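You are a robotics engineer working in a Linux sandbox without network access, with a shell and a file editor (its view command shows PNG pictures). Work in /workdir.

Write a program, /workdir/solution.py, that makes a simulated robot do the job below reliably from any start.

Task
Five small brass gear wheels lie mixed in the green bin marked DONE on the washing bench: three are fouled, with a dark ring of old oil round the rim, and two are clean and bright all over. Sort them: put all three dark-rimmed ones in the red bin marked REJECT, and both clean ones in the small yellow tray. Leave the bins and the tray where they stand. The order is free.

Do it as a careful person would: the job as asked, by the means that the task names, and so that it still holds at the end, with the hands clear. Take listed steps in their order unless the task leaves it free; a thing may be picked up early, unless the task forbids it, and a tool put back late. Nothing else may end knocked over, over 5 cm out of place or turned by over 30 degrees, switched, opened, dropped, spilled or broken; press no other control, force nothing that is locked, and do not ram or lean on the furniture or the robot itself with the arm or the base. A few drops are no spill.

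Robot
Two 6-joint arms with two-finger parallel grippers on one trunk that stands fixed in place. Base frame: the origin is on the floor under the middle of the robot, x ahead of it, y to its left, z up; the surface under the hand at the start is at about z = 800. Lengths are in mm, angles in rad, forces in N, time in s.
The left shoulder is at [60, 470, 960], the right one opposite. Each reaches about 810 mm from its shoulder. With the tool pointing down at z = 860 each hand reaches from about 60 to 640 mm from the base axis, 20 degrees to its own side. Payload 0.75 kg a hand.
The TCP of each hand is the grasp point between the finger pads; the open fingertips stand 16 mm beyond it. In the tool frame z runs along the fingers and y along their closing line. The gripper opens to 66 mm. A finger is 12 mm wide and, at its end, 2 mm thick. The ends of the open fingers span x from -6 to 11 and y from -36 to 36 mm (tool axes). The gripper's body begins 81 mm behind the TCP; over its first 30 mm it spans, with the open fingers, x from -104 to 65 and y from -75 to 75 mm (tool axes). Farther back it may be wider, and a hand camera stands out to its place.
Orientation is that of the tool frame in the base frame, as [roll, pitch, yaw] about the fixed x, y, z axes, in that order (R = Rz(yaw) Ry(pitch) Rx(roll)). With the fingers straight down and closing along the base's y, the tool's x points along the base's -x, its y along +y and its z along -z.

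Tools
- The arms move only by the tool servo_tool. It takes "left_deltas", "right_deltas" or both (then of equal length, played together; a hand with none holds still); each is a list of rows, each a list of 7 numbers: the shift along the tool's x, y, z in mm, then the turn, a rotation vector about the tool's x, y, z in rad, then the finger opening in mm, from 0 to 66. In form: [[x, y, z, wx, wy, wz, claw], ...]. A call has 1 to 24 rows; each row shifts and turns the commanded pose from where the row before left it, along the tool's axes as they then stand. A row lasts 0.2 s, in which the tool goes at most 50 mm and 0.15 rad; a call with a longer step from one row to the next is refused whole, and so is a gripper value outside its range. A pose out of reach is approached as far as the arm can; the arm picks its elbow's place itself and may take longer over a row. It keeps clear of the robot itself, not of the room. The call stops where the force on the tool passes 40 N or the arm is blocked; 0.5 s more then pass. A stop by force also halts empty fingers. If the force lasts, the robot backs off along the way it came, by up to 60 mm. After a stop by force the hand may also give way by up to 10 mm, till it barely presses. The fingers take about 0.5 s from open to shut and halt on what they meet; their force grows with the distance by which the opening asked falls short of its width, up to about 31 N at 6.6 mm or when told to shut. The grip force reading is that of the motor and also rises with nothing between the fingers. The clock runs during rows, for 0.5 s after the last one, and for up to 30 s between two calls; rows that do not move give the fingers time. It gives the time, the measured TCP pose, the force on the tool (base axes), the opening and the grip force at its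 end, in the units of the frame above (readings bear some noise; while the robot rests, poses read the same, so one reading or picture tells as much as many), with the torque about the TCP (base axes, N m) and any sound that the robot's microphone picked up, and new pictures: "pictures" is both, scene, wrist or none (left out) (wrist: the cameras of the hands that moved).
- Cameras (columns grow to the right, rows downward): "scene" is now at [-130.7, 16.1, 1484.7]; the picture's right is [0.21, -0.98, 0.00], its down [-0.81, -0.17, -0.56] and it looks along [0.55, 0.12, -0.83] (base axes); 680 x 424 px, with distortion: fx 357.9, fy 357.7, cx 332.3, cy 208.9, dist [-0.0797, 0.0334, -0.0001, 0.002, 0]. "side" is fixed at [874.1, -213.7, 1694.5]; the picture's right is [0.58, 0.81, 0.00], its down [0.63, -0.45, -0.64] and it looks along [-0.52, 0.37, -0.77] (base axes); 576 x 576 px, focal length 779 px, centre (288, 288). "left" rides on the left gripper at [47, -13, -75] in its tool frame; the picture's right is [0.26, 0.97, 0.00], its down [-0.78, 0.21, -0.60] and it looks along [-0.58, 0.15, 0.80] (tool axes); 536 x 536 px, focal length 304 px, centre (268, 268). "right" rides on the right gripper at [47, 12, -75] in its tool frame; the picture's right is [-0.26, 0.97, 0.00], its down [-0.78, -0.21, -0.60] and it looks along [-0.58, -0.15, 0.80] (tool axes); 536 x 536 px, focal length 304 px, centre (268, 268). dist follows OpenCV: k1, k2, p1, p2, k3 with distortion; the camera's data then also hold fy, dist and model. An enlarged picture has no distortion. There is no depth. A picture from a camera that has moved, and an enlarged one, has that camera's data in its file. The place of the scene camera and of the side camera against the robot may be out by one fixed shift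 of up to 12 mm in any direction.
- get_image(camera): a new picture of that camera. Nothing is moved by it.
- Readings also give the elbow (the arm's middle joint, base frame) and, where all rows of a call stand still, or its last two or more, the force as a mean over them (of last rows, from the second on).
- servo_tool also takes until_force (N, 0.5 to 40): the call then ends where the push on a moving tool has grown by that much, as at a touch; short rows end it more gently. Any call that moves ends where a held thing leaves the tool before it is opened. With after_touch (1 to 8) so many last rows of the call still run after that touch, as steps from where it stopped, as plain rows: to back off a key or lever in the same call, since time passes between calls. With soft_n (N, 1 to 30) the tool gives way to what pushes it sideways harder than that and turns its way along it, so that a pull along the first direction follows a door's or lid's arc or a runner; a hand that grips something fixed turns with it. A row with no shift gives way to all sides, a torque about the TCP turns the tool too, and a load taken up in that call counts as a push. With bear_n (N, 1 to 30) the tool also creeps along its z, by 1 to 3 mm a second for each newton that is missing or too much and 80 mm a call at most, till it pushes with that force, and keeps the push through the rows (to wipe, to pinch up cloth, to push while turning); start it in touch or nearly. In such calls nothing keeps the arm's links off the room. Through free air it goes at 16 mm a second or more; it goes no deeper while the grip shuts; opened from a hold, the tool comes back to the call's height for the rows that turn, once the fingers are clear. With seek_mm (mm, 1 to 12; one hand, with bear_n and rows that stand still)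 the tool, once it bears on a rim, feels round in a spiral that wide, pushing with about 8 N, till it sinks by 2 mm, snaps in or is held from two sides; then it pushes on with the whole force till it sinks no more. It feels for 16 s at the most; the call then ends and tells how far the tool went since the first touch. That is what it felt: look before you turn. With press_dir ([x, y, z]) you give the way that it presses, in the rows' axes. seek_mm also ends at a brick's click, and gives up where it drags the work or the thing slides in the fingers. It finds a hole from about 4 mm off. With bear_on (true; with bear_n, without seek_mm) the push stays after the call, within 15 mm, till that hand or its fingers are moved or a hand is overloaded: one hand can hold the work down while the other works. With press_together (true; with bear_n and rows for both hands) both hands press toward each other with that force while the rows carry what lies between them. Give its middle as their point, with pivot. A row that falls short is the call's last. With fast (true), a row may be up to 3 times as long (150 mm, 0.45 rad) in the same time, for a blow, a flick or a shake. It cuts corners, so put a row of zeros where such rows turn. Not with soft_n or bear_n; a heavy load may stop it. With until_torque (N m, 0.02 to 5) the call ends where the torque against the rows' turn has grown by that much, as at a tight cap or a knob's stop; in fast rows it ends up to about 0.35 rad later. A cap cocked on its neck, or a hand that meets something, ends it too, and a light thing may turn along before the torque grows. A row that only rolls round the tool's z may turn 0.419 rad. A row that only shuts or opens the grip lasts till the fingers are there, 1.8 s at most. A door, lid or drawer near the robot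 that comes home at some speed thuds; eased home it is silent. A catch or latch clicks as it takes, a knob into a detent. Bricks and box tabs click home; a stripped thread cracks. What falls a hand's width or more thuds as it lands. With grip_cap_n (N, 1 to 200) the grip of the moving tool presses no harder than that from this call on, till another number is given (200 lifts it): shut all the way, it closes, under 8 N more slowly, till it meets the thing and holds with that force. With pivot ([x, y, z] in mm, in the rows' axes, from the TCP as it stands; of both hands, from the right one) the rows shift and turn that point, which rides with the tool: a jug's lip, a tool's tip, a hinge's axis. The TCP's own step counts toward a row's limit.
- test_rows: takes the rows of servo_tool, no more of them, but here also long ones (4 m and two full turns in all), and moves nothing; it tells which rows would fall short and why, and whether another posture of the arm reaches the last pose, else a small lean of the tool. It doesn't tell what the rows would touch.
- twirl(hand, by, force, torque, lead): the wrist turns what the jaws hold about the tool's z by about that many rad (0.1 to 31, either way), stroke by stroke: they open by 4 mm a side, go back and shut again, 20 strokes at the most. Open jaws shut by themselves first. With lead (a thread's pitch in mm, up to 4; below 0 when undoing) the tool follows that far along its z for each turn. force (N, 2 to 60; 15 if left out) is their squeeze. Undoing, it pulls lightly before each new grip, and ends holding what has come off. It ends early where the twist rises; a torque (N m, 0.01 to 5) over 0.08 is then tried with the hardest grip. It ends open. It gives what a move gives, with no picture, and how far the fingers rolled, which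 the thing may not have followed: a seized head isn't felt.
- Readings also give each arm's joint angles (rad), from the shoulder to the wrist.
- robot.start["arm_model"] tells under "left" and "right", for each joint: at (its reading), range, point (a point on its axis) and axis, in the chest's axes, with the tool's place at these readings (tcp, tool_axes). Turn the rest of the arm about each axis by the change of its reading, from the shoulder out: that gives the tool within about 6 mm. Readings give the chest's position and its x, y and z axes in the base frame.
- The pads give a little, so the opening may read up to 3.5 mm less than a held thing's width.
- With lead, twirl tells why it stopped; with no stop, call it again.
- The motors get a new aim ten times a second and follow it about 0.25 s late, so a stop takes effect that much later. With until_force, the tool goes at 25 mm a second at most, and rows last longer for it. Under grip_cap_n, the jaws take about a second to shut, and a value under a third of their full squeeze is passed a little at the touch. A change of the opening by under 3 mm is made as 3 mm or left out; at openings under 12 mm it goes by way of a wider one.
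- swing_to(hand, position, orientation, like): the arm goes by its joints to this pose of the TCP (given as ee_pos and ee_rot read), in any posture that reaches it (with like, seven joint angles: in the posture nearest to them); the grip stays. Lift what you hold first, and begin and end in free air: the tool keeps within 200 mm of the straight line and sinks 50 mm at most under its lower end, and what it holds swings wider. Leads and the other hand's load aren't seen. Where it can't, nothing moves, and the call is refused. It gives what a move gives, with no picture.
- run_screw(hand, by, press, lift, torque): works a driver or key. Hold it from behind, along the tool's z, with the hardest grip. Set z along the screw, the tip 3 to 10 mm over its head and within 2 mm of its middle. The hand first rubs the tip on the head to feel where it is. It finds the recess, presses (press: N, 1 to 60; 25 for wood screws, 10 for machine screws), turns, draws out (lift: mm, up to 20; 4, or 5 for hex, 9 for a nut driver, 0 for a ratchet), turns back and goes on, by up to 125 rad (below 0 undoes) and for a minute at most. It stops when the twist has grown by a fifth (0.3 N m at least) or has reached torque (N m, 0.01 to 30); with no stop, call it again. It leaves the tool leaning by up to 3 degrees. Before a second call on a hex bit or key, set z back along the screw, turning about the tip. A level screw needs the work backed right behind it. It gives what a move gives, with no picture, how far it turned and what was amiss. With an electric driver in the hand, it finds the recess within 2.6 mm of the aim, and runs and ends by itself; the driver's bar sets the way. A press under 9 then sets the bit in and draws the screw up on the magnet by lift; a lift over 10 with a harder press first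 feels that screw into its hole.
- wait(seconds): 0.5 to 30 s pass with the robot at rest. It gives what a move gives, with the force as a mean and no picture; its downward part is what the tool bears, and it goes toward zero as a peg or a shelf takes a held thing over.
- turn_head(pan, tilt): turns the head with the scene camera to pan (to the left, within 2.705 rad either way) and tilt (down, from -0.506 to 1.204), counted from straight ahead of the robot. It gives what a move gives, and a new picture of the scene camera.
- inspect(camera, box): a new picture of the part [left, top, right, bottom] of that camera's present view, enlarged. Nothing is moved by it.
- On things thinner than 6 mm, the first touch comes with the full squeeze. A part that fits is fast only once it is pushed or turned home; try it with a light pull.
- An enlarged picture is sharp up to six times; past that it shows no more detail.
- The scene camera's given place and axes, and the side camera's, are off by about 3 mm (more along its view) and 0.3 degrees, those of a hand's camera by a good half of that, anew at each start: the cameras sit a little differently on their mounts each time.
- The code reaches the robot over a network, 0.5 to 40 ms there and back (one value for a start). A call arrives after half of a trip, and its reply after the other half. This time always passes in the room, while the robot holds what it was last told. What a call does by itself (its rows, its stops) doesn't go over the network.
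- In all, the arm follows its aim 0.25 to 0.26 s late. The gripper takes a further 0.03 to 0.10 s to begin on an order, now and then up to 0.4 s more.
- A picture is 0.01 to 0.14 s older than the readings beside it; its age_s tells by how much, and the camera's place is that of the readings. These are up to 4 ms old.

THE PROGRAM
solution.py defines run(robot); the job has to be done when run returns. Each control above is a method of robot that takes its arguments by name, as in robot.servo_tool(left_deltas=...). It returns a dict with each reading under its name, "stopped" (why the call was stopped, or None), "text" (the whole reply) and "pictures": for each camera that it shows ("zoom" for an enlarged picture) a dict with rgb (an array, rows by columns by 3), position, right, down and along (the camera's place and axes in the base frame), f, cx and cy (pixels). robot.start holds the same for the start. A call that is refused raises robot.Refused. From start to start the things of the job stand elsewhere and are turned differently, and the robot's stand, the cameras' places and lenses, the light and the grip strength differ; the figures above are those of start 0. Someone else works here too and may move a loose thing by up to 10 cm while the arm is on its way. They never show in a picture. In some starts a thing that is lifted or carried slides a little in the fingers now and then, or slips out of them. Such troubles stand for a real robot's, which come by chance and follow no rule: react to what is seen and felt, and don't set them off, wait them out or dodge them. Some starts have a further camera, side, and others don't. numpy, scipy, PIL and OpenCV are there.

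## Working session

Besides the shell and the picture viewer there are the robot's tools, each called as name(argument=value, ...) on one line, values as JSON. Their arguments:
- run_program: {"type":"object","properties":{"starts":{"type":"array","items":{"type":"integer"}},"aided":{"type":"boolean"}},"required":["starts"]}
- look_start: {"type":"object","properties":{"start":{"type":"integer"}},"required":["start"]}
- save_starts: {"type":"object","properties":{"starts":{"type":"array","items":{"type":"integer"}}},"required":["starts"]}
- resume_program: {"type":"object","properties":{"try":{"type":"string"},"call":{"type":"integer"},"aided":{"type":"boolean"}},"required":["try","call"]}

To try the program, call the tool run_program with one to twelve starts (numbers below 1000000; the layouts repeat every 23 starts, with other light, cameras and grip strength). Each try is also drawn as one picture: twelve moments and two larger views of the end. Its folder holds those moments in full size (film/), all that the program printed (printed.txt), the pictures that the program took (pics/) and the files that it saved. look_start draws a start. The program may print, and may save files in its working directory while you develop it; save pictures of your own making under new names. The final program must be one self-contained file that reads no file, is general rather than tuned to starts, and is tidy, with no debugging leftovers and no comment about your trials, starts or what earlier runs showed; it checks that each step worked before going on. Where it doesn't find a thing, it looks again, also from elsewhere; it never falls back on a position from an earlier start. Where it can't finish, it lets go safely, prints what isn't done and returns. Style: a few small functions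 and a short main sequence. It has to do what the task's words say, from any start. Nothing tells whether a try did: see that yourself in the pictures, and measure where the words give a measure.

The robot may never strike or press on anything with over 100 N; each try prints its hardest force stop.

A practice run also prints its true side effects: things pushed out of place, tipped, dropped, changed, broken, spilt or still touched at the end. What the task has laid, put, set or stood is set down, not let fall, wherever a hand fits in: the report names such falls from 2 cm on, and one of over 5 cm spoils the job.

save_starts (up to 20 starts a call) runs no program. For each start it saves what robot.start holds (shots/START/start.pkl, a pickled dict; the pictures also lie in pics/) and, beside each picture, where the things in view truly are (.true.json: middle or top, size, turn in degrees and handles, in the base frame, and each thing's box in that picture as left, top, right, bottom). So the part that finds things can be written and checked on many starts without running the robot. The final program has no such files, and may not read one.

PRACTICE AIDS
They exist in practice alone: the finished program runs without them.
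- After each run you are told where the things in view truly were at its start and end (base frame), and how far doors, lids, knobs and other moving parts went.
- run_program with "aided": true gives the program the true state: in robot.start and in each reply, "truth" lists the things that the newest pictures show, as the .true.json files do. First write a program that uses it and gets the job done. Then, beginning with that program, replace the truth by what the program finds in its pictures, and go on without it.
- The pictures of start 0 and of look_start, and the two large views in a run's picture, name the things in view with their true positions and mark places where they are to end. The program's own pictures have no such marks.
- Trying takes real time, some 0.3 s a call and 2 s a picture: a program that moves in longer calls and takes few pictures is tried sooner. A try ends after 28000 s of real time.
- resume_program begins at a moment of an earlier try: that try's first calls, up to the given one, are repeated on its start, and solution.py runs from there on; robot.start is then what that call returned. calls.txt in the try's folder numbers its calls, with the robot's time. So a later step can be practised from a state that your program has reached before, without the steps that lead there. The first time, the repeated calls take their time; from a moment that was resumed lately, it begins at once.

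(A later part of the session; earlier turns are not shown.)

```bash
cd /workdir; cat dev/p_see.py dev/p_scene.py
```

```text
"""Sorts five brass gears out of the green bin: fouled ones to the red bin, clean ones to the yellow tray."""
from contextlib import suppress
from dataclasses import dataclass
from itertools import permutations, product

import cv2
import numpy as np
from scipy.optimize import linear_sum_assignment
from scipy.spatial.transform import Rotation

BENCH_Z = 800.0
GEAR_RADIUS, HUB_RADIUS, GEAR_HEIGHT, TEETH = 17.5, 11.0, 16.0, 16
GEAR_TOP_Z = BENCH_Z + 19.0
HOME = {"fouled": "red", "clean": "yellow"}
COUNT = {"fouled": 3, "clean": 2}


class Trouble(Exception):
    """A step didn't work out."""


def apart(one, other):
    return np.linalg.norm(one.xy - other.xy)


def spin(angle):
    return np.array([[np.cos(angle), -np.sin(angle)], [np.sin(angle), np.cos(angle)]])


# ---------------------------------------------------------------- the things on the bench

@dataclass(eq=False)
class Gear:
    """From above, a gear shows a "ring" or "teeth", or is a mere "lump" if it doesn't lie flat.

    A fouled gear that lies upside down shows teeth like a clean one, but no hub.
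    """
    kind: str
    xy: np.ndarray
    shows: str = "lump"
    hub: bool = False
    close: bool = False  # seen from close by
    failures: int = 0


@dataclass(eq=False)
class Box:
    """An open bin or tray; its front wall, at the local -y end, may be lower than the others."""
    colour: str
    width: float
    length: float
    height: float
    front: float
    wall: float
    xy: np.ndarray = None
    yaw: float = 0.0
    hidden: bool = False  # not found by the scene camera but by a hand's, and only roughly

    def local(self, xy):
        return (xy - self.xy) @ spin(self.yaw)

    def world(self, xy):
        return xy @ spin(self.yaw).T + self.xy

    def holds(self, xy, margin=0.0):
        return np.all(np.abs(self.local(xy)) < np.array([self.width, self.length]) / 2 - margin, axis=-1)

    def slots(self):
        """Places for a gear, in the box's own axes, that leave room for the others."""
        if self.width == self.length:
            return np.array([spin(turn) @ (22, 0) for turn in np.radians(np.arange(0, 360, 15))])
        return np.array([(x, y) for x in range(-30, 31, 10) for y in (-50, 0, 50)])

    def corners(self):
        end, slope = self.length / 2, self.height - self.front
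        side = [(end, 0), (end, self.height), (slope - end, self.height), (-end, self.front), (-end, 0)]
        return np.array([(s * self.width / 2, y, BENCH_Z + z) for s in (-1, 1) for y, z in side])

    def clearance(self, points):
        """How far each point stays beside or above the nearest wall."""
        x, y = np.moveaxis(self.local(points[..., :2]), -1, 0)
        z = points[..., 2] - BENCH_Z
        across, along = np.abs(x) - self.width / 2, np.abs(y) - self.length / 2
        side_top = np.minimum(self.height, self.front + np.maximum(y + self.length / 2, 0))
        end_top = np.where(y > 0, self.height, self.front)
        sides = np.maximum(np.maximum(np.abs(across) - self.wall, along), z - side_top)
        ends = np.maximum(np.maximum(np.abs(along) - self.wall, across), z - end_top)
        return np.minimum(sides, ends)


# ---------------------------------------------------------------- seeing

def project(picture, points):
    """Pixel coordinates of points in the base frame; far outside the picture for those behind the camera."""
    offset = points - picture["position"]
    depth = np.maximum(offset @ picture["along"], 1e-3)
    x, y = (np.clip(offset @ picture[axis] / depth, -2, 2) for axis in ("right", "down"))
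    k1, k2, p1, p2, k3 = picture.get("dist", np.zeros(5))
    r2 = np.minimum(x * x + y * y, 2.5)
    gain = 1 + r2 * (k1 + r2 * (k2 + r2 * k3))
    u = x * gain + 2 * p1 * x * y + p2 * (r2 + 2 * x * x)
    v = y * gain + p1 * (r2 + 2 * y * y) + 2 * p2 * x * y
    return np.stack([picture["cx"] + picture["f"] * u, picture["cy"] + picture.get("fy", picture["f"]) * v], -1)


def greenness(rgb):
    """Green over blue for green pixels, else 0: the green bin has more of it than the green bench."""
    red, green, blue = np.moveaxis(rgb, -1, 0)
    return np.where((green > 1.5 * red) & (green > 1.1 * blue) & (green > 0.12), green / (blue + 0.01), 0)


class TopView:
    """A picture laid out on the level plane of the gear tops: columns run along x, rows along y."""

    def __init__(self, picture, centre, half_size, step):
        self.eye, self.step = np.asarray(picture["position"]), step
        self.origin = np.asarray(centre, float) - half_size
        columns, rows = (2 * np.broadcast_to(half_size, 2) / step).astype(int) + 1
        x, y = np.meshgrid(self.origin[0] + step * np.arange(columns), self.origin[1] + step * np.arange(rows))
        uv = (project(picture, np.stack([x, y, np.full_like(x, GEAR_TOP_Z)], -1)) - 0.5).astype(np.float32)
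        source = cv2.GaussianBlur(picture["rgb"].astype(np.float32) / 255, (0, 0), 0.7)
        self.rgb = cv2.remap(source, uv[..., 0], uv[..., 1], cv2.INTER_LINEAR)
        self.hue, self.saturation, self.value = cv2.split(cv2.cvtColor(self.rgb, cv2.COLOR_RGB2HSV))
        greens = greenness(source[::4, ::4])
        self.bench_green = np.percentile(greens[greens > 0], 35) if greens.any() else 1.3

    def cells(self, points):
        """Where points above or below the plane appear in this view."""
        scale = (GEAR_TOP_Z - self.eye[2]) / np.minimum(points[:, 2:] - self.eye[2], -10)
        return (self.eye[:2] + (points[:, :2] - self.eye[:2]) * scale - self.origin) / self.step

    def colour_mask(self, colour):
        hue, saturation, lit = self.hue, self.saturation, self.value > 0.12
        if colour == "red":
            return lit & ((hue < 16) | (hue > 335)) & (saturation > 0.35)
        if colour == "yellow":
            return lit & (hue > 30) & (hue < 64) & (saturation > 0.45)
        return greenness(self.rgb) > 1.17 * min(self.bench_green, 1.55)


def fit_box(view, box, near=None):
    """Lays the box's outline over its colour: turned any way `near` a point, or else close to its known place.

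    Returns (x, y, yaw), the part of the outline seen in that colour, and the part of what is seen that disagrees.
    Dark grey and unseen places count neither way, since the robot may be hiding the box there.
    """
    mask = view.colour_mask(box.colour)
    hidden = (view.value < 0.12) | ((view.saturation < 0.3) & (view.value < 0.45))
    neutral = (view.saturation < 0.3) | ((view.hue > 30) & (view.hue < 100))
    weight = np.select([mask, hidden, neutral], [1, 0, -0.15], -1).astype(np.float32)
    corners = box.corners()
    guess, hold = (np.r_[box.xy, box.yaw], (8, 8, 50000)) if near is None else (np.r_[near, 0], (0.05, 0.05, 0))

    def outline(pose):
        points = np.c_[corners[:, :2] @ spin(pose[2]).T + pose[:2], corners[:, 2]]
        return cv2.convexHull((view.cells(points) * 16).astype(np.int32))

    def inside(pose):
        return cv2.fillConvexPoly(np.zeros(mask.shape, np.uint8), outline(pose), 1, shift=4)

    def score(pose):
        return float(np.vdot(weight, inside(pose))) * view.step ** 2 - (pose - guess) ** 2 @ hold

    def climb(pose):
        best, stride = score(pose), 12.0
        moves = np.array([(x, y, a / 90) for x in (-1, 0, 1) for y in (-1, 0, 1) for a in (-1, 0, 1)])
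        while stride > 0.7:
            scores = [score(pose + stride * move) for move in moves]
            if max(scores) > best:
                pose, best = pose + stride * moves[np.argmax(scores)], max(scores)
            else:
                stride /= 2
        return pose

    seeds = [guess]
    if near is not None:
        shifts, turns = range(-50, 51, 25), np.radians(range(0, 90 if box.width == box.length else 360, 30))
        seeds = [max((guess + (x, y, turn) for x in shifts for y in shifts), key=score) for turn in turns]
    pose = max(map(climb, sorted(seeds, key=score)[-6:]), key=score)
    covered = inside(pose) > 0
    around = cv2.dilate(covered.astype(np.uint8), np.ones((int(60 / view.step),) * 2)) > 0
    right = (mask & covered).sum()
    wrong = (covered & (weight == -1)).sum() + (mask & around & ~covered).sum()
    return pose, right / max(cv2.contourArea(outline(pose)) / 256, 1), wrong / max(right + wrong, 1)


def refit_box(picture, box):
    return fit_box(TopView(picture, box.xy, box.length + 40, 2.0), box)


def find_box(picture, box):
    """Searches the whole bench in one picture; returns what fit_box gives for the best patch of the box's colour."""
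    view = TopView(picture, (460, 0), np.array([300, 760]), 4.0)
    mask = cv2.morphologyEx(view.colour_mask(box.colour).astype(np.uint8), cv2.MORPH_OPEN, np.ones((3, 3)))
    _, _, stats, centres = cv2.connectedComponentsWithStats(mask)
    fits = [(None, 0, 1)]
    for i in 1 + np.argsort(-stats[1:, cv2.CC_STAT_AREA])[:3]:
        if stats[i, cv2.CC_STAT_AREA] * view.step ** 2 > 0.2 * box.width * box.length:
            centre = view.origin + centres[i] * view.step
            fits.append(fit_box(TopView(picture, centre, box.length + 40, 2.0), box, centre))
    return max(fits, key=lambda fit: fit[1] - 2 * fit[2])


def ring_mean(view, image, inner, outer):
    """The mean of an image over a ring round every point."""
    axis = view.step * np.arange(-int(outer / view.step) - 1, int(outer / view.step) + 2)
    radius = np.hypot(*np.meshgrid(axis, axis))
    ring = np.clip(np.minimum(radius - inner if inner else 9, outer - radius) / view.step + 0.5, 0, 1)
    return cv2.filter2D(image.astype(np.float32), -1, ring / ring.sum())


def colours_round(view, centres, radii):
    """The colours at 96 angles round each centre, each a mean over the radii."""
    angles = np.linspace(0, 2 * np.pi, 96, endpoint=False)
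    points = centres[:, None, None] + np.multiply.outer(radii, np.c_[np.cos(angles), np.sin(angles)])
    cells = ((points - view.origin) / view.step).astype(np.float32).reshape(-1, 96, 2)
    return cv2.remap(view.rgb, cells, None, cv2.INTER_LINEAR).reshape(len(centres), len(radii), 96, 3).mean(1)


def has_teeth(view, xy):
    centres = xy + 0.75 * np.array([(x, y) for x in range(-5, 6) for y in range(-5, 6)])
    waves = np.fft.rfft(np.sqrt(colours_round(view, centres, (14.5, 15.5, 16.5, 17.5))), axis=1) / 96
    power = (np.abs(waves) ** 2).sum(-1)
    others = power[:, TEETH + np.array([-5, -4, -3, -2, 2, 3, 4, 5])].mean(1)
    return np.max(power[:, TEETH] / (others + 1e-5)) > 5


def has_hub(view, xy):
    shade = np.log(view.rgb.sum(-1) + 0.1)
    detail = cv2.GaussianBlur(shade, (0, 0), 0.7 / view.step) - cv2.GaussianBlur(shade, (0, 0), 1.5 / view.step)
    column, row = np.round((xy - view.origin) / view.step).astype(int)
    return ring_mean(view, detail ** 2, 0, 7)[row, column] > 0.012 ** 2


def has_dark_ring(view, xy):
    hub, ring = (colours_round(view, xy[None], radii)[0] for radii in ((6, 7, 8), (13.5, 14.5, 15.5)))
    in_picture = ring.any(-1)
    return np.mean(in_picture & (hub[:, 0] > 1.25 * ring[:, 0] + 0.03)) > 0.85


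def brassiness(view):
    """1 where the view has the colour of brass and is about the brightest thing nearby, 0 elsewhere."""
    red, green, blue = cv2.split(view.rgb)
    light = np.minimum(red, green)
    coloured = ((light - blue > 0.1 * view.value + 0.02) | (light > 0.8)) & (green > 0.5 * red)
    shine = light + np.maximum(light - blue, 0)
    disc = cv2.getStructuringElement(cv2.MORPH_ELLIPSE, (int(16 / view.step) | 1,) * 2)
    brightest = cv2.dilate(cv2.GaussianBlur(shine, (0, 0), 1.5 / view.step), disc)
    return coloured * np.clip((shine / (brightest + 0.02) - 0.55) / 0.15, 0, 1)


def paleness(view):
    """How much paler a gear-sized disc is than the yellow round it: so brass shows in the yellow tray."""
    yellowish = (view.hue > 25) & (view.hue < 64) & (view.value > 0.12)
    inner, disc = (ring_mean(view, image, 0, 15) for image in (view.saturation * yellowish, yellowish))
    outer, ring = (ring_mean(view, image, 18, 23) for image in (view.saturation * yellowish, yellowish))
    return (outer / (ring + 0.01) - inner / (disc + 0.01)) * (disc > 0.9) * (ring > 0.4)


def find_lumps(view, gears):
    """Gear-sized patches beside the given gears that are dark or mirror the floor, with glints of brass."""
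    hue, saturation, value = view.hue, view.saturation, view.value
    floor_hue = min(np.percentile(np.r_[hue[(hue > 90) & (hue < 180) & (saturation > 0.3)], 140], 25), 140)
    mirror = (hue > 25) & (hue < floor_hue - 17) & (saturation > 0.25)
    dark = (value < 0.08) | (value < 0.6) & (saturation < np.where((hue > 90) & (hue < 200), 0.25, 0.4))
    mask = cv2.morphologyEx((mirror | dark).astype(np.uint8), cv2.MORPH_CLOSE, np.ones((5, 5)))
    for gear in gears:
        top, foot = view.cells(np.array([(*gear.xy, GEAR_TOP_Z - depth) for depth in (0, GEAR_HEIGHT)])).astype(int)
        cv2.line(mask, top.tolist(), foot.tolist(), 0, int((2 * GEAR_RADIUS + 4) / view.step))
    mask = cv2.morphologyEx(mask, cv2.MORPH_OPEN, np.ones((9, 9)))
    floor = ring_mean(view, (saturation > 0.3) & ~mirror & ~dark, 30, 36)
    glints = ring_mean(view, (hue > 25) & (hue < 75) & (saturation > 0.35) & (value > 0.2), 0, 22)
    _, labels, stats, centres = cv2.connectedComponentsWithStats(mask)
    cut_off = {0, *labels[[0, -1]].flat, *labels[:, [0, -1]].flat}
    lumps = []
    for i, ((*_, width, height, area), centre) in enumerate(zip(stats * view.step, centres)):
        cell = int(centre[1]), int(centre[0])
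        if i not in cut_off and 350 < area * view.step < 1700 and 25 < max(width, height) < 62:
            if floor[cell] > 0.7 and glints[cell] > 0.005:
                kind = "fouled" if dark[labels == i].mean() > 0.12 else "clean"
                lumps.append(Gear(kind, view.origin + view.step * centre))
    return lumps


def find_gears(picture, centre, half_size):
    """A fouled gear is a brass hub in a dark ring; a clean one is brass right out to its teeth."""
    view = TopView(picture, centre, half_size + 25, 0.75)
    brass = brassiness(view)
    dark = (view.saturation < 0.45) & (brass < 0.5) & ((view.hue < 90) | (view.saturation < 0.25)) | (view.value < 0.1)
    hub = ring_mean(view, brass, 0, HUB_RADIUS) - ring_mean(view, brass, HUB_RADIUS, 15)
    face = ring_mean(view, brass, 0, 16) - ring_mean(view, brass, 17, 22)
    gears = []
    for kind, response, confirms in (("fouled", hub * (ring_mean(view, dark, 13, 16) > 0.5), has_dark_ring),
                                     ("clean", face * (ring_mean(view, brass, 11.5, 14.5) > 0.75), has_teeth),
                                     ("clean", 6 * paleness(view), has_teeth)):
        while response.max() > 0.55:
            row, column = np.unravel_index(response.argmax(), response.shape)
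            xy = view.origin + view.step * np.array([column, row])
            if all(np.linalg.norm(xy - gear.xy) > 25 for gear in gears) and confirms(view, xy):
                gears.append(Gear(kind, xy, "teeth" if kind == "clean" else "ring", has_hub(view, xy)))
            cv2.circle(response, (int(column), int(row)), int(12 / view.step), 0, -1)
    gears += find_lumps(view, gears)
    for gear in gears:
        gear.close = np.linalg.norm(view.eye - (*gear.xy, GEAR_TOP_Z)) < 160
    return gears


# ---------------------------------------------------------------- what is known of the scene

class Scene:
    """Where the boxes and the gears are, in the terms of the arms' own readings."""

    def __init__(self):
        self.boxes = {"green": Box("green", 200, 260, 90, 45, 4), "red": Box("red", 140, 200, 70, 35, 4),
                      "yellow": Box("yellow", 110, 110, 40, 40, 3)}
        self.gears, self.held = [], None
        self.offset, self.trust = np.zeros(2), 0.0  # from the scene camera's places to the arms'
        self.landmarks = []  # the gears as the scene camera last saw them
        self.back = 480.0  # cabinets stand behind the green bin: the gripper's body keeps before this x
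        self.mishaps = []  # the poses that were being tried when something went wrong

    def found_boxes(self):
        return [box for box in self.boxes.values() if box.xy is not None]

    def box_at(self, xy):
        return next((box for box in self.found_boxes() if box.holds(xy)), None)

    def floor_at(self, xy):
        return BENCH_Z + sum(box.wall * box.holds(xy) for box in self.found_boxes())

    def unsorted(self):
        return [gear for gear in self.gears if self.box_at(gear.xy) is not self.boxes[HOME[gear.kind]]]

    def complete(self):
        return len(self.found_boxes()) == len(self.boxes) and len(self.gears) == sum(COUNT.values())

    def put_box(self, box, pose):
        """Sets a box's place; the gears in it go along."""
        if box.xy is not None:
            period = np.pi / 2 if box.width == box.length else np.pi
            turn = (pose[2] - box.yaw + period / 2) % period - period / 2
            for gear in self.gears:
                if box.holds(gear.xy):
                    gear.xy = pose[:2] + spin(turn) @ (gear.xy - box.xy)
        elif box.colour == "green":
            self.back = pose[0] + box.length / 2 - 14
        box.xy, box.yaw = pose[:2], pose[2]

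    def align(self, seen, weight):
        """Keeps the offset at the weighted mean of how the hand cameras and the scene camera differ on the gears.

        Returns how far this look lies off that mean.
        """
        pairs = product(seen, self.landmarks)
        shifts = np.reshape([new.xy - old.xy for new, old in pairs if new.shows == old.shows != "lump"], (-1, 2))
        shifts = shifts[np.linalg.norm(shifts, axis=1) < (22 if self.trust else 36)]
        if not len(shifts):
            return np.zeros(2)
        agree = np.linalg.norm(shifts[:, None] - shifts, axis=-1) < 10
        shift = shifts[agree[np.argmax(agree.sum(1) - np.linalg.norm(shifts, axis=1) / 40)]].mean(0)
        self.trust += weight
        by = shift * weight / self.trust
        self.offset, self.back = self.offset + by, self.back + by[0]
        for thing in [*(box for box in self.found_boxes() if not box.hidden), *self.gears, *self.landmarks]:
            thing.xy = thing.xy + by
        return shift - by

    def note(self, seen, within=125.0, guess=False):
        """Takes each gear seen for a known one `within` that distance, or for one still missing, and returns these.

        A lump counts as a missing gear only as a `guess`, and no gear does if a known one like it is due nearby.
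        An unsorted gear keeps a place seen from close by, unless a look from afar finds it well away from there.
        """
        def mismatch(new, old):
            far = 25 if old.xy is None else apart(new, old)
            if far > within:
                fits = False
            elif new.shows == "lump":
                fits, far = old.shows == "lump" and far < 40 and guess == (old.xy is None), far + 100
            else:
                fits = new.shows == old.shows or old.shows == "lump" and (new.shows, old.kind) != ("ring", "clean")
            return far ** 0.5 + (new.kind != old.kind) * (4 if new.hub else 1) if fits else 100

        kinds = [gear.kind for gear in [*self.gears, self.held] if gear]
        known = self.gears + [Gear(kind, None) for kind in COUNT for _ in range(COUNT[kind] - kinds.count(kind))]
        cost = np.reshape([[mismatch(new, old) for old in known] for new in seen], (len(seen), len(known)))
        pairs = [(seen[i], known[j]) for i, j in zip(*linear_sum_assignment(cost)) if cost[i, j] < 100]
        due, unsorted = set(self.gears) - {old for _, old in pairs}, self.unsorted()
        pairs = [(new, old) for new, old in pairs if old in self.gears
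                 or not any(gear.shows == new.shows and apart(new, gear) < 70 for gear in due)]
        for new, old in pairs:
            old.shows = new.shows
            if new.close or not (old.close and old in unsorted and apart(new, old) < 40):
                old.xy, old.close = new.xy, new.close
        self.gears = [gear for gear in known if gear.xy is not None]
        return [old for _, old in pairs]

    def guess(self, seen):
        """Takes the lump that was seen most often, and tried least, for a missing gear."""
        def near(places, lump):
            return sum(np.linalg.norm(place[:2] - lump.xy) < 32 for place in places)

        def doubt(lump):
            at_home = self.box_at(lump.xy) is self.boxes[HOME[lump.kind]]
            return 1.5 * near(self.mishaps, lump) + 2 * at_home - near([other.xy for other in seen], lump)

        lumps = [lump for lump in seen if lump.shows == "lump" and not near([gear.xy for gear in self.gears], lump)]
        self.note(sorted(lumps, key=doubt)[:1], guess=True)

    def clearance(self, points, but=None):
        """How far each point stays from the walls and the gears; a gear may be passed more closely than a wall."""
        room = np.full(points.shape[:-1], 50.0)
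        for box in self.found_boxes():
            near = box.holds(points[..., :2], -40) & (points[..., 2] < BENCH_Z + box.height + 20)
            room[near] = np.minimum(room[near], box.clearance(points[near]))
        low = points[..., 2] < GEAR_TOP_Z + 15
        for gear in self.gears:
            if gear is not but:
                beside = np.linalg.norm(points[low][:, :2] - gear.xy, axis=-1) - GEAR_RADIUS
                room[low] = np.minimum(room[low], 3 + np.maximum(beside, points[low][:, 2] - GEAR_TOP_Z))
        return room
```

```bash
cd /workdir; cat dev/p_plan.py
```

```text
# ---------------------------------------------------------------- the shape and the reach of an arm
# A pose is [x, y, z, lean toward +x, lean toward +y, turn about the vertical] of the point between the fingertips.
# Above AIM_Z, its x and y tell where the tool points at that height: so the hand comes and goes along its own axis.

SHOULDER = {"left": np.array([60.0, 470.0, 960.0]), "right": np.array([60.0, -470.0, 960.0])}
LINK, WRIST_TO_TIPS, TCP_TO_TIPS = 303.0, 210.0, 10.0
MAX_STRETCH, AIM_Z = 590.0, GEAR_TOP_Z + 7
GRASP_OPENING, RELEASE_OPENING = 51.0, 42.0


def tool_axes(pose):
    lean_x, lean_y, turn = np.reshape(pose, (-1, 6))[:, 3:].T
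    leaned, turned = map(Rotation.from_rotvec, (np.c_[lean_y, -lean_x, 0 * turn], np.outer(turn, (0, 0, 1))))
    return ((leaned * turned).as_matrix() * (-1, 1, -1)).reshape(*np.shape(pose)[:-1], 3, 3)


def tips(pose):
    z = tool_axes(pose)[..., 2]
    return pose[..., :3] + np.maximum(pose[..., 2:3] - AIM_Z, 0) * z / z[..., 2:] * (1, 1, 0)


def block(near, far):
    """Points along the edges of a block between two rectangles (x from, x to, y from, y to, z) in the tool frame."""
    near, far = (np.take(rectangle, [(0, 2, 4), (1, 2, 4), (1, 3, 4), (0, 3, 4)]) - (0, 0, TCP_TO_TIPS)
                 for rectangle in (near, far))
    edges = [*zip(near, np.roll(near, 1, 0)), *zip(near, far)]
    return np.vstack([np.linspace(a, b, int(np.linalg.norm(a - b) / 12) + 2) for a, b in edges])


def fingers(opening):
    half = opening / 2
    tip, middle, root = (-6, 6, half, half + 2, 16), (-28, 28, half, half + 28, -50), (-22, 22, half, half + 28, -79)
    finger = np.vstack([block(tip, middle), block(middle, root)])
    return np.vstack([finger, finger * (1, -1, 1)])


BODY_PARTS = (((-21, 21, -76, 76), -79, -110), ((41, 65, -22, 22), -75, -97),
              ((-115, -62, -22, 22), -88, -137), ((-42, 35, -35, 35), -100, -230))
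BODY = np.vstack([block((*rectangle, near), (*rectangle, far)) for rectangle, near, far in BODY_PARTS])
BODY_TRACK = np.vstack([block((*rectangle, near), (*rectangle, -160)) for rectangle, near, _ in BODY_PARTS[:3]])


def placed(points, pose):
    return points @ np.swapaxes(tool_axes(pose), -1, -2) + tips(pose)[..., None, :]


def posture(hand, pose):
    """How far the wrist is from the shoulder, how far it is bent and how far it is rolled."""
    x, y, z = np.moveaxis(tool_axes(pose), -1, 0)
    wrist = tips(pose) - WRIST_TO_TIPS * z - SHOULDER[hand]
    stretch, bearing = np.linalg.norm(wrist, axis=-1), np.arctan2(wrist[..., 1], wrist[..., 0])
    slope = np.arcsin(wrist[..., 2] / stretch) - np.arccos(np.minimum(stretch / (2 * LINK), 1))
    forearm = np.stack([np.cos(slope) * np.cos(bearing), np.cos(slope) * np.sin(bearing), np.sin(slope)], -1)
    hinge = np.cross(forearm, z)
    return stretch, np.arccos((forearm * z).sum(-1)), np.arctan2((hinge * x).sum(-1), (hinge * y).sum(-1))


def bearing(hand, xy):
    return np.arctan2(xy[..., 1] - SHOULDER[hand][1], xy[..., 0] - SHOULDER[hand][0])


def eased(hand, pose, back, reach):
    """The pose, leaned outward as far as the reach needs and, above the boxes, kept away from the cabinets."""
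    pose, height = pose.copy(), max(pose[2] - AIM_Z, 0)
    most, way = reach - np.interp(height, (30, 130), (0, 25)), bearing(hand, pose[:2])
    pose[5] = np.clip(pose[5], way - 2.8, way + 2.8)
    for _ in range(5):
        pose[3:5] += spin(way)[:, 0] * max(posture(hand, pose)[0] - most, 0) / (WRIST_TO_TIPS + height)
    pose[0] -= max(placed(BODY, pose)[:, 0].max() - back, 0) * np.clip((pose[2] - 870) / 50, 0, 1)
    return pose


# ---------------------------------------------------------------- choosing the moves

TOO_TIGHT, HOPELESS = 110.0, 300.0  # costs: about 2 and 10 mm less room than the hand needs


def tightness(room):
    return (np.maximum(18 - room, 0) / 4) ** 2 + 20 * np.maximum(2 - room, 0)


def room_for_hand(scene, poses, gear=None):
    """How far the open hand stays from the walls and the gears, as it goes round `gear` or lets one go."""
    parts = np.vstack([fingers(GRASP_OPENING if gear else RELEASE_OPENING), BODY_TRACK])
    sway = np.maximum(-60 - parts[:, 2], 0).clip(max=25) / 6  # the body lies farther from where it is read
    return (scene.clearance(placed(parts, poses), gear) - sway).min(-1)


def poor_view(scene, poses, gear):
    """The cost of the hand camera seeing the gear at too much of a slant, or behind a wall, on the way down."""
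    sight = tool_axes(poses) @ (47, 0, -120)
    slant = np.arctan2(np.linalg.norm(sight[:, :2], axis=1), sight[:, 2])
    line = np.c_[poses[:, :2], np.full(len(poses), GEAR_TOP_Z)] + np.multiply.outer(np.linspace(0.1, 0.9, 12), sight)
    return (np.maximum(slant - 0.88, 0) / 0.04) ** 2 + 5 * np.maximum(10 - scene.clearance(line, gear).min(0), 0)


def best_pose(scene, hand, spots, gear=None, like=None, extra=lambda poses: 0):
    """The cost and the pose of the best way to have the fingers round `gear`, or to set a gear down near a spot.

    It tries many poses, then ever finer changes of the best. `like` is a pose to stay close to.
    """
    opening, most_lift = (GRASP_OPENING, 3) if gear else (RELEASE_OPENING, 12)
    wander = 2.5 if len(spots) > 1 and not gear else 0
    limits = np.array([np.inf, np.inf, most_lift, 0.65, 0.11 if gear else 0.2, 2.7])

    def rate(trials):
        x, y, lift, pitch, roll, turn = trials.T
        turn = turn + bearing(hand, trials)
        z = scene.floor_at(trials[:, :2]) + 8 + np.abs(lift) + 5 * np.abs(pitch) + opening / 2 * np.abs(roll)
        lean = (pitch + 1j * roll) * np.exp(1j * turn)
        poses = np.c_[x, y, z, lean.real, lean.imag, turn]
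        stretch, bend, twist = posture(hand, poses)
        reached = (stretch < MAX_STRETCH - 2) & (bend > 0.45) & (bend < 1.95) & (np.abs(twist) < 2.75)
        pads = placed(np.outer((-1, 1), (0, opening / 2, 0)), poses)[..., :2]
        astride = np.any([box.holds(pads).sum(-1) == 1 for box in scene.found_boxes()], axis=0)
        usable = np.flatnonzero(reached & ~astride)[:1200]
        cost = (pitch / np.where(pitch > 0, 0.35, 0.2)) ** 2 + (roll / 0.08) ** 2 + (4 * lift / most_lift) ** 2
        cost += (np.maximum(stretch - 550, 0) / 17) ** 2 + 0.1 * twist ** 2 + extra(poses)
        unlike = [(((poses - mishap) / (25, 25, 50, 0.4, 0.4, 0.4)) ** 2).sum(-1) for mishap in scene.mishaps]
        cost += 12 * np.tanh(sum(np.exp(-distance) for distance in unlike) / 3)
        if like is not None:
            cost += np.abs(turn - like[5])
        trials, poses, cost = trials[usable], poses[usable], cost[usable]
        cost += tightness(room_for_hand(scene, poses, gear))
        cost += tightness(scene.back + 10 - placed(BODY, poses)[..., 0].max(-1))
        if gear:
            cost += poor_view(scene, poses, gear)
        else:
            cost += tightness(scene.clearance(poses[:, :3] * (1, 1, 0)) - GEAR_RADIUS)
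        best = np.argsort(cost)[:25]
        return trials[best], poses[best], cost[best]

    random = np.random.default_rng(0)
    trials = np.c_[random.choice(spots, 12000), random.uniform(-1, 1, (12000, 4)) * limits[2:]]
    for scale in (1.0, 0.8, 0.6, 0.4, 0.25, 0):
        trials, poses, cost = rate(trials)
        if not len(trials):
            return np.inf, None
        changes = random.normal(size=(12, *trials.shape)) * scale * (wander, wander, most_lift / 3, 0.08, 0.04, 0.15)
        trials = np.clip(np.vstack([trials, *(trials + changes)]), -limits, limits)
    return cost[0], poses[0]


def tool_lean(pose):
    return tool_axes(pose)[..., 2, :2]


def best_release(scene, hand, spots, grasp, like):
    """As best_pose; the gear should come down about as level as it was taken."""
    return best_pose(scene, hand, spots, None, like,
                     lambda poses: (np.linalg.norm(tool_lean(poses) - tool_lean(grasp), axis=-1) / 0.3) ** 3)


def relay_spot(scene, gear):
    """The cost and the place of the best spot for the gear, in the green bin or by it, that both hands can reach."""
    def farness(points):
        distances = np.array([np.linalg.norm(points[..., :2] - at[:2], axis=-1) for at in SHOULDER.values()])
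        return ((np.maximum(distances - 590, 0) / 30) ** 2).sum(0)

    def exposure(points):
        """A gear that slips near the bench's front edge may go over it."""
        return (np.maximum(scene.back - 150 - points[..., 0], 0) / 30) ** 2 * ~green.holds(points[..., :2])

    green, red, yellow = scene.boxes.values()
    spots = np.array([(x, y) for x in np.arange(scene.back - 212, scene.back - 70, 12) for y in range(-156, 157, 12)])
    free = scene.clearance(np.c_[spots, np.zeros(len(spots))], gear) > GEAR_RADIUS + 12
    spots = spots[free & (farness(spots) < 12) & ~red.holds(spots) & ~yellow.holds(spots)]
    options = [(np.inf, None)]
    for hand, some in product(SHOULDER, filter(len, (spots[green.holds(spots)], spots[~green.holds(spots)]))):
        _, pose = best_pose(scene, hand, some, gear, extra=lambda poses: farness(poses) + exposure(poses))
        if pose is not None:
            cost = sum(best_pose(scene, either, [pose[:2]], gear)[0] for either in SHOULDER)
            options.append((cost + exposure(pose), pose[:2]))
    return min(options, key=lambda option: option[0])


def next_move(scene):
    """The easiest move as (hand, gear, box, spots in the box's axes).

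    A gear goes to its box or, where one hand can't do that well, to a spot from which the other hand takes it on.
    """
    gears, green = scene.unsorted(), scene.boxes["green"]
    homes = {gear.kind: scene.boxes[HOME[gear.kind]] for gear in gears}
    grasp = {(hand, gear): best_pose(scene, hand, [gear.xy], gear)[0] for hand, gear in product(SHOULDER, gears)}
    release = {(hand, kind): best_pose(scene, hand, homes[kind].world(homes[kind].slots()))[0]
               for hand, kind in product(SHOULDER, homes)}
    moves = [(cost + release[hand, gear.kind], hand, gear, homes[gear.kind], homes[gear.kind].slots())
             for (hand, gear), cost in grasp.items()]
    for gear in gears if min(move[0] for move in moves) > 15 else []:
        detour, spot = relay_spot(scene, gear)
        moves += [(grasp[hand, gear] + detour + 8 + release[other, gear.kind], hand, gear, green, green.local([spot]))
                  for hand, other in permutations(SHOULDER) if spot is not None]
    return min(moves, key=lambda move: move[0] + 10 * move[2].failures)[1:]
```

```bash
cd /workdir; cat dev/p_act.py; cat dev/hook.py; cat build.sh
```

```text
# ---------------------------------------------------------------- moving an arm

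CARRY_Z, LOOK_Z = BENCH_Z + 158, BENCH_Z + 58
PARK = {"left": np.array([230.0, 600, 1050, 0, 0, 0]), "right": np.array([230.0, -600, 1050, 0, 0, 0])}
SHUT_OPENING = 6.0


def at(pose, xy=None, z=None):
    return np.r_[pose[:2] if xy is None else xy, pose[2] if z is None else z, pose[3:]]


def steps_along(path):
    """The shift and the turn of the TCP from each pose to the next, in the tool's axes."""
    axes = tool_axes(np.array(path))
    shifts = np.einsum("nji,nj->ni", axes[:-1], np.diff(tips(np.array(path)) - TCP_TO_TIPS * axes[..., 2], axis=0))
    return np.c_[shifts, Rotation.from_matrix(np.swapaxes(axes[:-1], 1, 2) @ axes[1:]).as_rotvec()]


class Arm:
    """Keeps track of the commanded pose (aim), since the rows count from it."""

    def __init__(self, robot, hand, scene):
        self.robot, self.hand, self.scene = robot, hand, scene
        self.reading, self.opening = robot.start, GRASP_OPENING
        self.aim = self.pose()

    def pose(self):
        axes = Rotation.from_euler("xyz", self.reading[f"{self.hand}_ee_rot"]).as_matrix()
        lean = axes[:2, 2] / np.sinc(np.arccos(np.clip(-axes[2, 2], -1, 1)) / np.pi)
        pose = np.r_[self.reading[f"{self.hand}_ee_pos"] + TCP_TO_TIPS * axes[:, 2], lean, 0]
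        pose[:3] += pose[:3] - tips(pose)
        upright, way = tool_axes(pose).T @ axes, bearing(self.hand, pose)
        pose[5] = way + (np.arctan2(upright[0, 1], upright[0, 0]) - way + np.pi) % (2 * np.pi) - np.pi
        return pose

    def is_high(self):
        return self.pose()[2] > LOOK_Z + 40

    def width(self):
        return self.reading[f"{self.hand}_gripper_width"]

    def play(self, path):
        """Takes the aim through the poses of the path and tells whether it got to the end."""
        for first in range(0, len(path), 24):
            poses = path[first:first + 24]
            rows = [[*map(float, step), float(self.opening)] for step in steps_along([self.aim, *poses])]
            try:
                self.reading = self.robot.servo_tool(**{f"{self.hand}_deltas": rows}, pictures="none")
            except self.robot.Refused as refusal:
                raise Trouble(f"a move of the {self.hand} hand was refused") from refusal
            self.aim = self.pose() if self.reading["stopped"] else poses[-1]
            if self.scene.held and self.width() < 10:
                self.scene.held = None
                raise Trouble(f"the gear slipped out of the {self.hand} hand")
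            if self.reading["stopped"]:
                return False
        return True

    def path_to(self, goal, stride, reach):
        """Poses along a line to the goal, a row apart and closer at both ends."""
        least = int(np.max(np.abs(goal - self.aim) / (stride, stride, stride, 0.08, 0.08, 0.12))) + 1
        for count in range(least, least + 60):
            shares = np.r_[0, (np.arange(count) + 0.5) / count, 1] if count > 1 else np.array([0, 1])
            line = self.aim + np.outer(shares, goal - self.aim)
            path = np.array([eased(self.hand, pose, self.scene.back, reach) for pose in line])
            path += np.outer(1 - shares, self.aim - path[0])
            if np.all(np.linalg.norm(steps_along(path).reshape(-1, 2, 3), axis=-1) < (48, 0.145)):
                return path[1:]
        raise Trouble(f"the {self.hand} hand has no smooth way there")

    def move(self, goal, stride=36.0):
        """With the arm nearly straight, the joints' friction alone can stop a move; it then goes on, bent more."""
        for reach in MAX_STRETCH - np.array([0, 12, 24]):
            if self.play(self.path_to(goal, stride, reach)):
                return
            if posture(self.hand, self.aim)[0] < 560:
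                break
        raise Trouble(f"the {self.hand} hand was stopped")

    def lower(self, goal):
        """Goes down to the goal by the readings, as the soft joints rest off the aim; returns how far short it ends."""
        def corrected(miss):
            return np.r_[self.aim[:3] + miss, goal[3:]]

        if np.linalg.norm(goal[:2] - self.pose()[:2]) > 4:
            self.move(corrected(np.r_[goal[:2] - self.pose()[:2], 0]), 15.0)
        self.move(at(corrected(goal[:3] - self.pose()[:3]), z=goal[2] - 6), 15.0)
        for attempt in range(4):
            miss = np.clip(goal[:3] - self.pose()[:3], -12, 12)
            if np.linalg.norm(miss) < 2 or attempt > 1 and miss[2] > -3:
                break
            height = self.pose()[2]
            self.move(corrected(miss), 15.0)
            if miss[2] < -4 and self.pose()[2] > height + 0.35 * miss[2]:  # it bears on something
                break
        return self.pose()[2] - goal[2]

    def rise(self):
        if self.aim[2] < CARRY_Z - 1:
            self.move(at(self.aim, z=CARRY_Z), 20.0)

    def travel(self, goal):
        self.rise()
        self.move(at(goal, z=max(goal[2], CARRY_Z)))

    def park(self):
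        """Takes the hand out to its side, with further tries if it is stopped on the way."""
        for _ in range(3):
            if np.abs(self.aim - PARK[self.hand]).max() > 1:
                with suppress(Trouble):
                    self.travel(PARK[self.hand])

    def set_opening(self, opening):
        self.opening = opening
        self.play([self.aim] * 3)

    def picture(self):
        """A picture of the hand camera, with the gear in the fingers blacked out."""
        picture = dict(self.robot.get_image(camera=self.hand)["pictures"][self.hand])
        if self.scene.held:
            gear = tips(self.pose())
            radius = picture["f"] * 27 / np.linalg.norm(gear - picture["position"])
            centre = tuple(map(int, project(picture, gear)))
            picture["rgb"] = cv2.circle(picture["rgb"].copy(), centre, int(radius), (0, 0, 0), -1)
        return picture


# ---------------------------------------------------------------- looking

def shifted(picture, offset, drop=0.0):
    return {**picture, "position": picture["position"] + np.r_[offset, -drop]}


def scene_picture(robot, scene, pan=0.0):
    reply = robot.turn_head(pan=pan, tilt=0.8) if "head pan, tilt" in robot.start else robot.get_image(camera="scene")
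    return shifted(reply["pictures"]["scene"], scene.offset)


def plausible(scene, gears):
    """The gears that lie over the bench and not in a wall."""
    return [gear for gear in gears if scene.back - 275 < gear.xy[0] < scene.back + 90
            and all(box.clearance(np.r_[gear.xy, 0]) > 3 for box in scene.found_boxes())]


def note_boxes(scene, picture, boxes):
    """A box that is partly hidden gets a new place only if the picture speaks against its old one."""
    for box in boxes:
        pose, seen, wrong = find_box(picture, box)
        if wrong < 0.15 and seen > 0.5 and (seen > 0.8 or box.xy is None or refit_box(picture, box)[2] > wrong + 0.08):
            scene.put_box(box, pose)


def zoom_on(robot, scene, picture, centre):
    """The gears in an enlarged picture of a square of the bench."""
    corners = np.array([(*(centre + (x, y)), GEAR_TOP_Z) for x in (-170, 170) for y in (-170, 170)])
    pixels = np.clip(project(picture, corners), 0, np.array(picture["rgb"].shape[1::-1]) - 1)
    if np.ptp(pixels, axis=0).min() < 20:
        return []
    zoom = robot.inspect(camera="scene", box=[int(v) for v in (*pixels.min(0), *pixels.max(0))])["pictures"]["zoom"]
    return plausible(scene, find_gears(shifted(zoom, scene.offset), centre, 160))


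def survey(robot, scene, pan=0.0, places=()):
    """Finds the boxes with the scene camera, and the gears in and around them and at the further places."""
    picture = scene_picture(robot, scene, pan)
    note_boxes(scene, picture, scene.boxes.values())
    seen = []
    for centre in [*(box.xy for box in scene.found_boxes()), *places]:
        seen += [gear for gear in zoom_on(robot, scene, picture, centre)
                 if all(apart(gear, other) > 20 for other in seen if other.shows != "lump")]
    scene.note(seen, within=np.inf)
    scene.landmarks = seen
    return seen


def look_at_gears(scene, arm):
    """Returns the gears that the hand camera sees; from close by they may show at a slightly different height.

    From high up, the hand's unknown tilt shifts them all, and that shift is taken off; and a gear that mirrors a
    wall and shows as a mere lump counts as still there.
    """
    picture, pose, high = arm.picture(), arm.pose(), arm.is_high()
    for drop in (0, 7, -7):
        seen = plausible(scene, find_gears(shifted(picture, (0, 0), drop), pose[:2], 110))
        if scene.held or any(np.linalg.norm(gear.xy - pose[:2]) < 30 and gear.shows != "lump" for gear in seen):
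            error = scene.align(seen, 1 if high else 2)
            for gear in seen:
                gear.xy = gear.xy - error * high
            return scene.note(seen)
    seen = plausible(scene, find_gears(picture, pose[:2], 110))
    glimpsed = [gear for gear, lump in product(scene.gears, seen) if high and apart(gear, lump) < 20]
    return scene.note(seen) + glimpsed


def look_at_box(scene, arm, box):
    """Refines the box's place by the hand camera, or finds it anew if it fits badly; returns the gears seen in it."""
    picture = arm.picture()
    if arm.is_high() and refit_box(picture, box)[2] > (0.1 if box.hidden else 0.28):
        note_boxes(scene, picture, [box])
    pose, _, wrong = refit_box(picture, box)
    if wrong > 0.28:
        raise Trouble(f"the {box.colour} box isn't where it was")
    scene.put_box(box, pose)
    return scene.note([gear for gear in find_gears(picture, box.xy, box.length / 2) if box.holds(gear.xy, 10)])


def look(scene, arm, box):
    """The green bin is too like the bench from close by, so the gears alone are the landmarks there."""
    return look_at_gears(scene, arm) if box is None or box.colour == "green" else look_at_box(scene, arm, box)


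def peek(scene, arms, xy):
    """Looks down on a place with the camera of the nearer hand."""
    arm = take_turn(arms, "left" if xy[1] > 0 else "right")
    way = bearing(arm.hand, xy)
    arm.opening = 66
    with suppress(Trouble):
        arm.travel(np.r_[xy - 40 * spin(way)[:, 0], CARRY_Z + 30, 0, 0, way])
    picture = arm.picture()
    for box in scene.boxes.values():
        if box.xy is None:
            note_boxes(scene, picture, [box])
            box.hidden = box.xy is not None
    seen = plausible(scene, find_gears(picture, xy, 150))
    scene.note(seen, within=np.inf)
    return seen


def take_turn(arms, hand):
    """Parks any other arm and returns this one."""
    for arm in arms.values():
        if arm.hand != hand:
            arm.park()
    return arms.get(hand)


def take_stock(robot, scene, arms):
    """Looks with the hands out of the way; whatever is missing then is looked for from closer by and farther round.

    When all seems done but walls hide some of the gears, it looks into every box from above.
    """
    take_turn(arms, None)
    seen = [*survey(robot, scene)]
    unconfirmed = not scene.unsorted() and sum(gear.shows != "lump" for gear in seen) < len(scene.gears)
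    for box in reversed(scene.found_boxes()):
        if unconfirmed or not scene.complete():
            seen += peek(scene, arms, box.xy)
    for side in (1, -1):
        places = [np.array([scene.back - 120, side * y]) for y in (100, 350, 600)]
        if not scene.complete():
            take_turn(arms, None)
            seen += survey(robot, scene, 0.4 * side, places)
        for xy in places:
            if not scene.complete():
                seen += peek(scene, arms, xy)
    scene.guess(seen)


# ---------------------------------------------------------------- taking a gear and setting it down

def hover(scene, arm, box, choose, limit):
    """Goes over the pose that choose(like) gives, looks and chooses anew; after a big change it looks again."""
    cost, pose = choose(arm.aim if scene.held else None)
    limit, change = np.clip(cost + 30, TOO_TIGHT, limit), np.inf
    for _ in range(3):
        if cost > limit or change < 30:
            break
        arm.travel(pose)
        if scene.held:
            note_boxes(scene, scene_picture(arm.robot, scene), [box])
        seen = look(scene, arm, box)
        before, (cost, pose) = pose, choose(pose)
        change = np.linalg.norm(pose[:2] - before[:2]) if cost <= limit else np.inf
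    if cost > limit:
        raise Trouble(f"the {arm.hand} hand has no room to get there")
    if abs(pose[5] - before[5]) > 0.15 or change > 10:
        arm.travel(pose)
    return pose, seen


def look_closely(scene, arm, box, pose, gear):
    """Goes down over the gear, a step farther if it doesn't show, and tells whether it does."""
    for z in (LOOK_Z - 4, GEAR_TOP_Z + 14):
        arm.move(at(pose, gear.xy, z), 20.0)
        if gear in look(scene, arm, box):
            return True
    return False


def still_fits(scene, pose, gear):
    """Whether the pose, shifted to where the gear has since been seen, is still good."""
    shift = np.linalg.norm(gear.xy - pose[:2])
    return shift < 12 or shift < 25 and room_for_hand(scene, at(pose, gear.xy), gear) > 0


def pick_up(scene, arm, gear):
    """Takes the gear and returns the pose in which it was taken."""
    box = scene.box_at(gear.xy)
    arm.opening = GRASP_OPENING
    pose, seen = hover(scene, arm, box, lambda like: best_pose(scene, arm.hand, [gear.xy], gear, like), HOPELESS)
    if gear not in seen and not (box and look_closely(scene, arm, box, pose, gear)):
        scene.gears.remove(gear)
        raise Trouble(f"the {gear.kind} gear isn't where it was")
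    for _ in range(3):
        look_closely(scene, arm, box, pose, gear)
        if not still_fits(scene, pose, gear):
            raise Trouble(f"the {gear.kind} gear has moved")
        short = arm.lower(at(pose, gear.xy))
        scene.note(find_gears(arm.picture(), gear.xy, 15))
        off = (gear.xy - arm.pose()[:2]) @ spin(pose[5])
        if abs(off[0]) < 5.5 and abs(off[1]) < 7 and short < 4:
            break
    if short > 8:
        raise Trouble(f"something is in the way of the {arm.hand} hand")
    arm.set_opening(SHUT_OPENING)
    if not (12 if gear.shows == "lump" else 28) < arm.width() < 37.2:
        gear.shows, gear.close = "lump", False
        arm.set_opening(GRASP_OPENING)
        raise Trouble(f"the {arm.hand} hand missed the gear")
    scene.gears.remove(gear)
    scene.held = gear
    return pose


def put_down(scene, arm, box, spots, grasp):
    """Sets the gear down at one of the spots, given in the box's axes, and looks whether it lies there."""
    pose, _ = hover(scene, arm, box, lambda like: best_release(scene, arm.hand, box.world(spots), grasp, like),
                    TOO_TIGHT)
    spot = box.local(pose[:2])
    arm.move(at(pose, z=LOOK_Z), 20.0)
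    look(scene, arm, box)
    if np.linalg.norm(box.world(spot) - pose[:2]) > 25:
        raise Trouble(f"the {box.colour} box has moved")
    if arm.lower(at(pose, box.world(spot))) > 9:
        raise Trouble("something is in the way of the gear")
    gear, scene.held = scene.held, None
    gear.xy = arm.pose()[:2]
    scene.gears.append(gear)
    arm.set_opening(RELEASE_OPENING)
    arm.rise()
    arm.set_opening(66)
    if gear not in look(scene, arm, box) and gear.shows != "lump":
        scene.gears.remove(gear)
        raise Trouble(f"the {gear.kind} gear isn't seen where it was set down")


def put_back(scene, arm, grasp):
    """Lets the gear go where it was taken or, if the way there is blocked, as far down as the hand gets."""
    with suppress(Trouble):
        arm.travel(grasp)
    with suppress(Trouble):
        arm.lower(at(arm.aim, z=grasp[2]))
    scene.held = None
    arm.set_opening(RELEASE_OPENING)


def note_mishap(scene, arm, trouble):
    print(f"Trouble: {trouble}.")
    scene.mishaps.append(at(arm.aim, z=GEAR_TOP_Z))


def carry(scene, arm, gear, box, spots):
    """Takes a gear to the box; where it can't be set down there, it goes back into the green bin."""
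    grasp, green = pick_up(scene, arm, gear), scene.boxes["green"]
    for box, spots in [(box, spots)] * 2 + [(green, green.slots())] * 3:
        try:
            return put_down(scene, arm, box, spots, grasp)
        except Trouble as trouble:
            if not scene.held:
                raise
            note_mishap(scene, arm, trouble)
    put_back(scene, arm, grasp)
    raise Trouble("the gear went back to where it was")


# ---------------------------------------------------------------- the job

MOST_MOVES = 32


def try_move(scene, arms):
    """Makes the easiest move and tells whether it worked."""
    hand, gear, box, spots = next_move(scene)
    try:
        carry(scene, take_turn(arms, hand), gear, box, spots)
    except Trouble as trouble:
        note_mishap(scene, arms[hand], trouble)
        gear.failures += 1
        return False
    return True


def report(scene):
    for colour, box in scene.boxes.items():
        if box.xy is None:
            print(f"Not done: the {colour} box wasn't found.")
    for kind, count in COUNT.items():
        done = sum(gear.kind == kind and gear not in scene.unsorted() for gear in scene.gears)
        print(f"{'Done' if done == count else 'Not done'}: {done} of {count} {kind} gears are in the {HOME[kind]} box.")


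def run(robot):
    scene = Scene()
    arms = {hand: Arm(robot, hand, scene) for hand in SHOULDER}
    on_track = False
    for _ in range(MOST_MOVES):
        if not on_track or not scene.unsorted():
            take_stock(robot, scene, arms)
        if len(scene.found_boxes()) < len(scene.boxes) or not scene.unsorted():
            break
        on_track = try_move(scene, arms)
    take_turn(arms, None)
    report(scene)


# ---- development hook
import sys as _sys, pickle as _pickle, traceback as _tb
np.set_printoptions(precision=1, suppress=True)
_LOG = []
class _Spy:
    def __init__(s, robot): s._r = robot; s.start = robot.start; s.Refused = robot.Refused
    def __getattr__(s, name):
        f = getattr(s._r, name)
        def call(**k):
            r = f(**k)
            st = _state()
            if name == 'servo_tool' and st: st['aim'][next(n for n in k if n.endswith('_deltas'))[:-7]] = _sys._getframe(1).f_locals['poses'][-1].copy()
            e = {n: v for n, v in r.items() if n not in ('text', 'pictures')}
            e['pictures'] = {n: {**{a: b for a, b in p.items() if a != 'rgb'}, 'jpg': cv2.imencode('.png', np.asarray(p['rgb']))[1]} for n, p in r.get('pictures', {}).items()}
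            _LOG.append(dict(name=name, args=k, r=e, where=[fr.name for fr in _tb.extract_stack()[:-1]][-5:], state=st))
            if r.get('stopped'): print('   STOP call', len(_LOG), r['stopped'][:150])
            return r
        return call
_ARMS = []
_init = Arm.__init__
def _arm_init(s, *a): _init(s, *a); _ARMS.append(s)
Arm.__init__ = _arm_init
def _state():
    if not _ARMS: return None
    sc = _ARMS[-1].scene
    return dict(aim={a.hand: a.aim.copy() for a in _ARMS[-2:]}, load={a.hand: sc.held is not None for a in _ARMS[-2:]}, gears=[(g.kind, g.xy.copy(), g.shows) for g in sc.gears], boxes={n: (None if b.xy is None else (*b.xy, b.yaw)) for n, b in sc.boxes.items()}, offset=sc.offset.copy(), back=sc.back)
_run = run
def run(robot):
    _LOG.clear()
    try: _run(_Spy(robot))
    finally: _pickle.dump(dict(start_truth=robot.start.get('truth'), log=_LOG), open('log.pkl', 'wb'))
_next_move = next_move
def next_move(scene):
    m = _next_move(scene)
    print(len(_LOG), m[0], m[1].kind, m[1].xy.round(), '->', m[2].colour, m[2].world(m[3][0]).round() if len(m[3]) == 1 else '')
    return m
#!/bin/sh
cd /workdir
cat dev/p_see.py dev/p_scene.py dev/p_plan.py dev/p_act.py > solution.py
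[ "$1" = final ] || cat dev/hook.py >> solution.py
python3 -c "import ast;ast.parse(open('/workdir/solution.py').read())"
```

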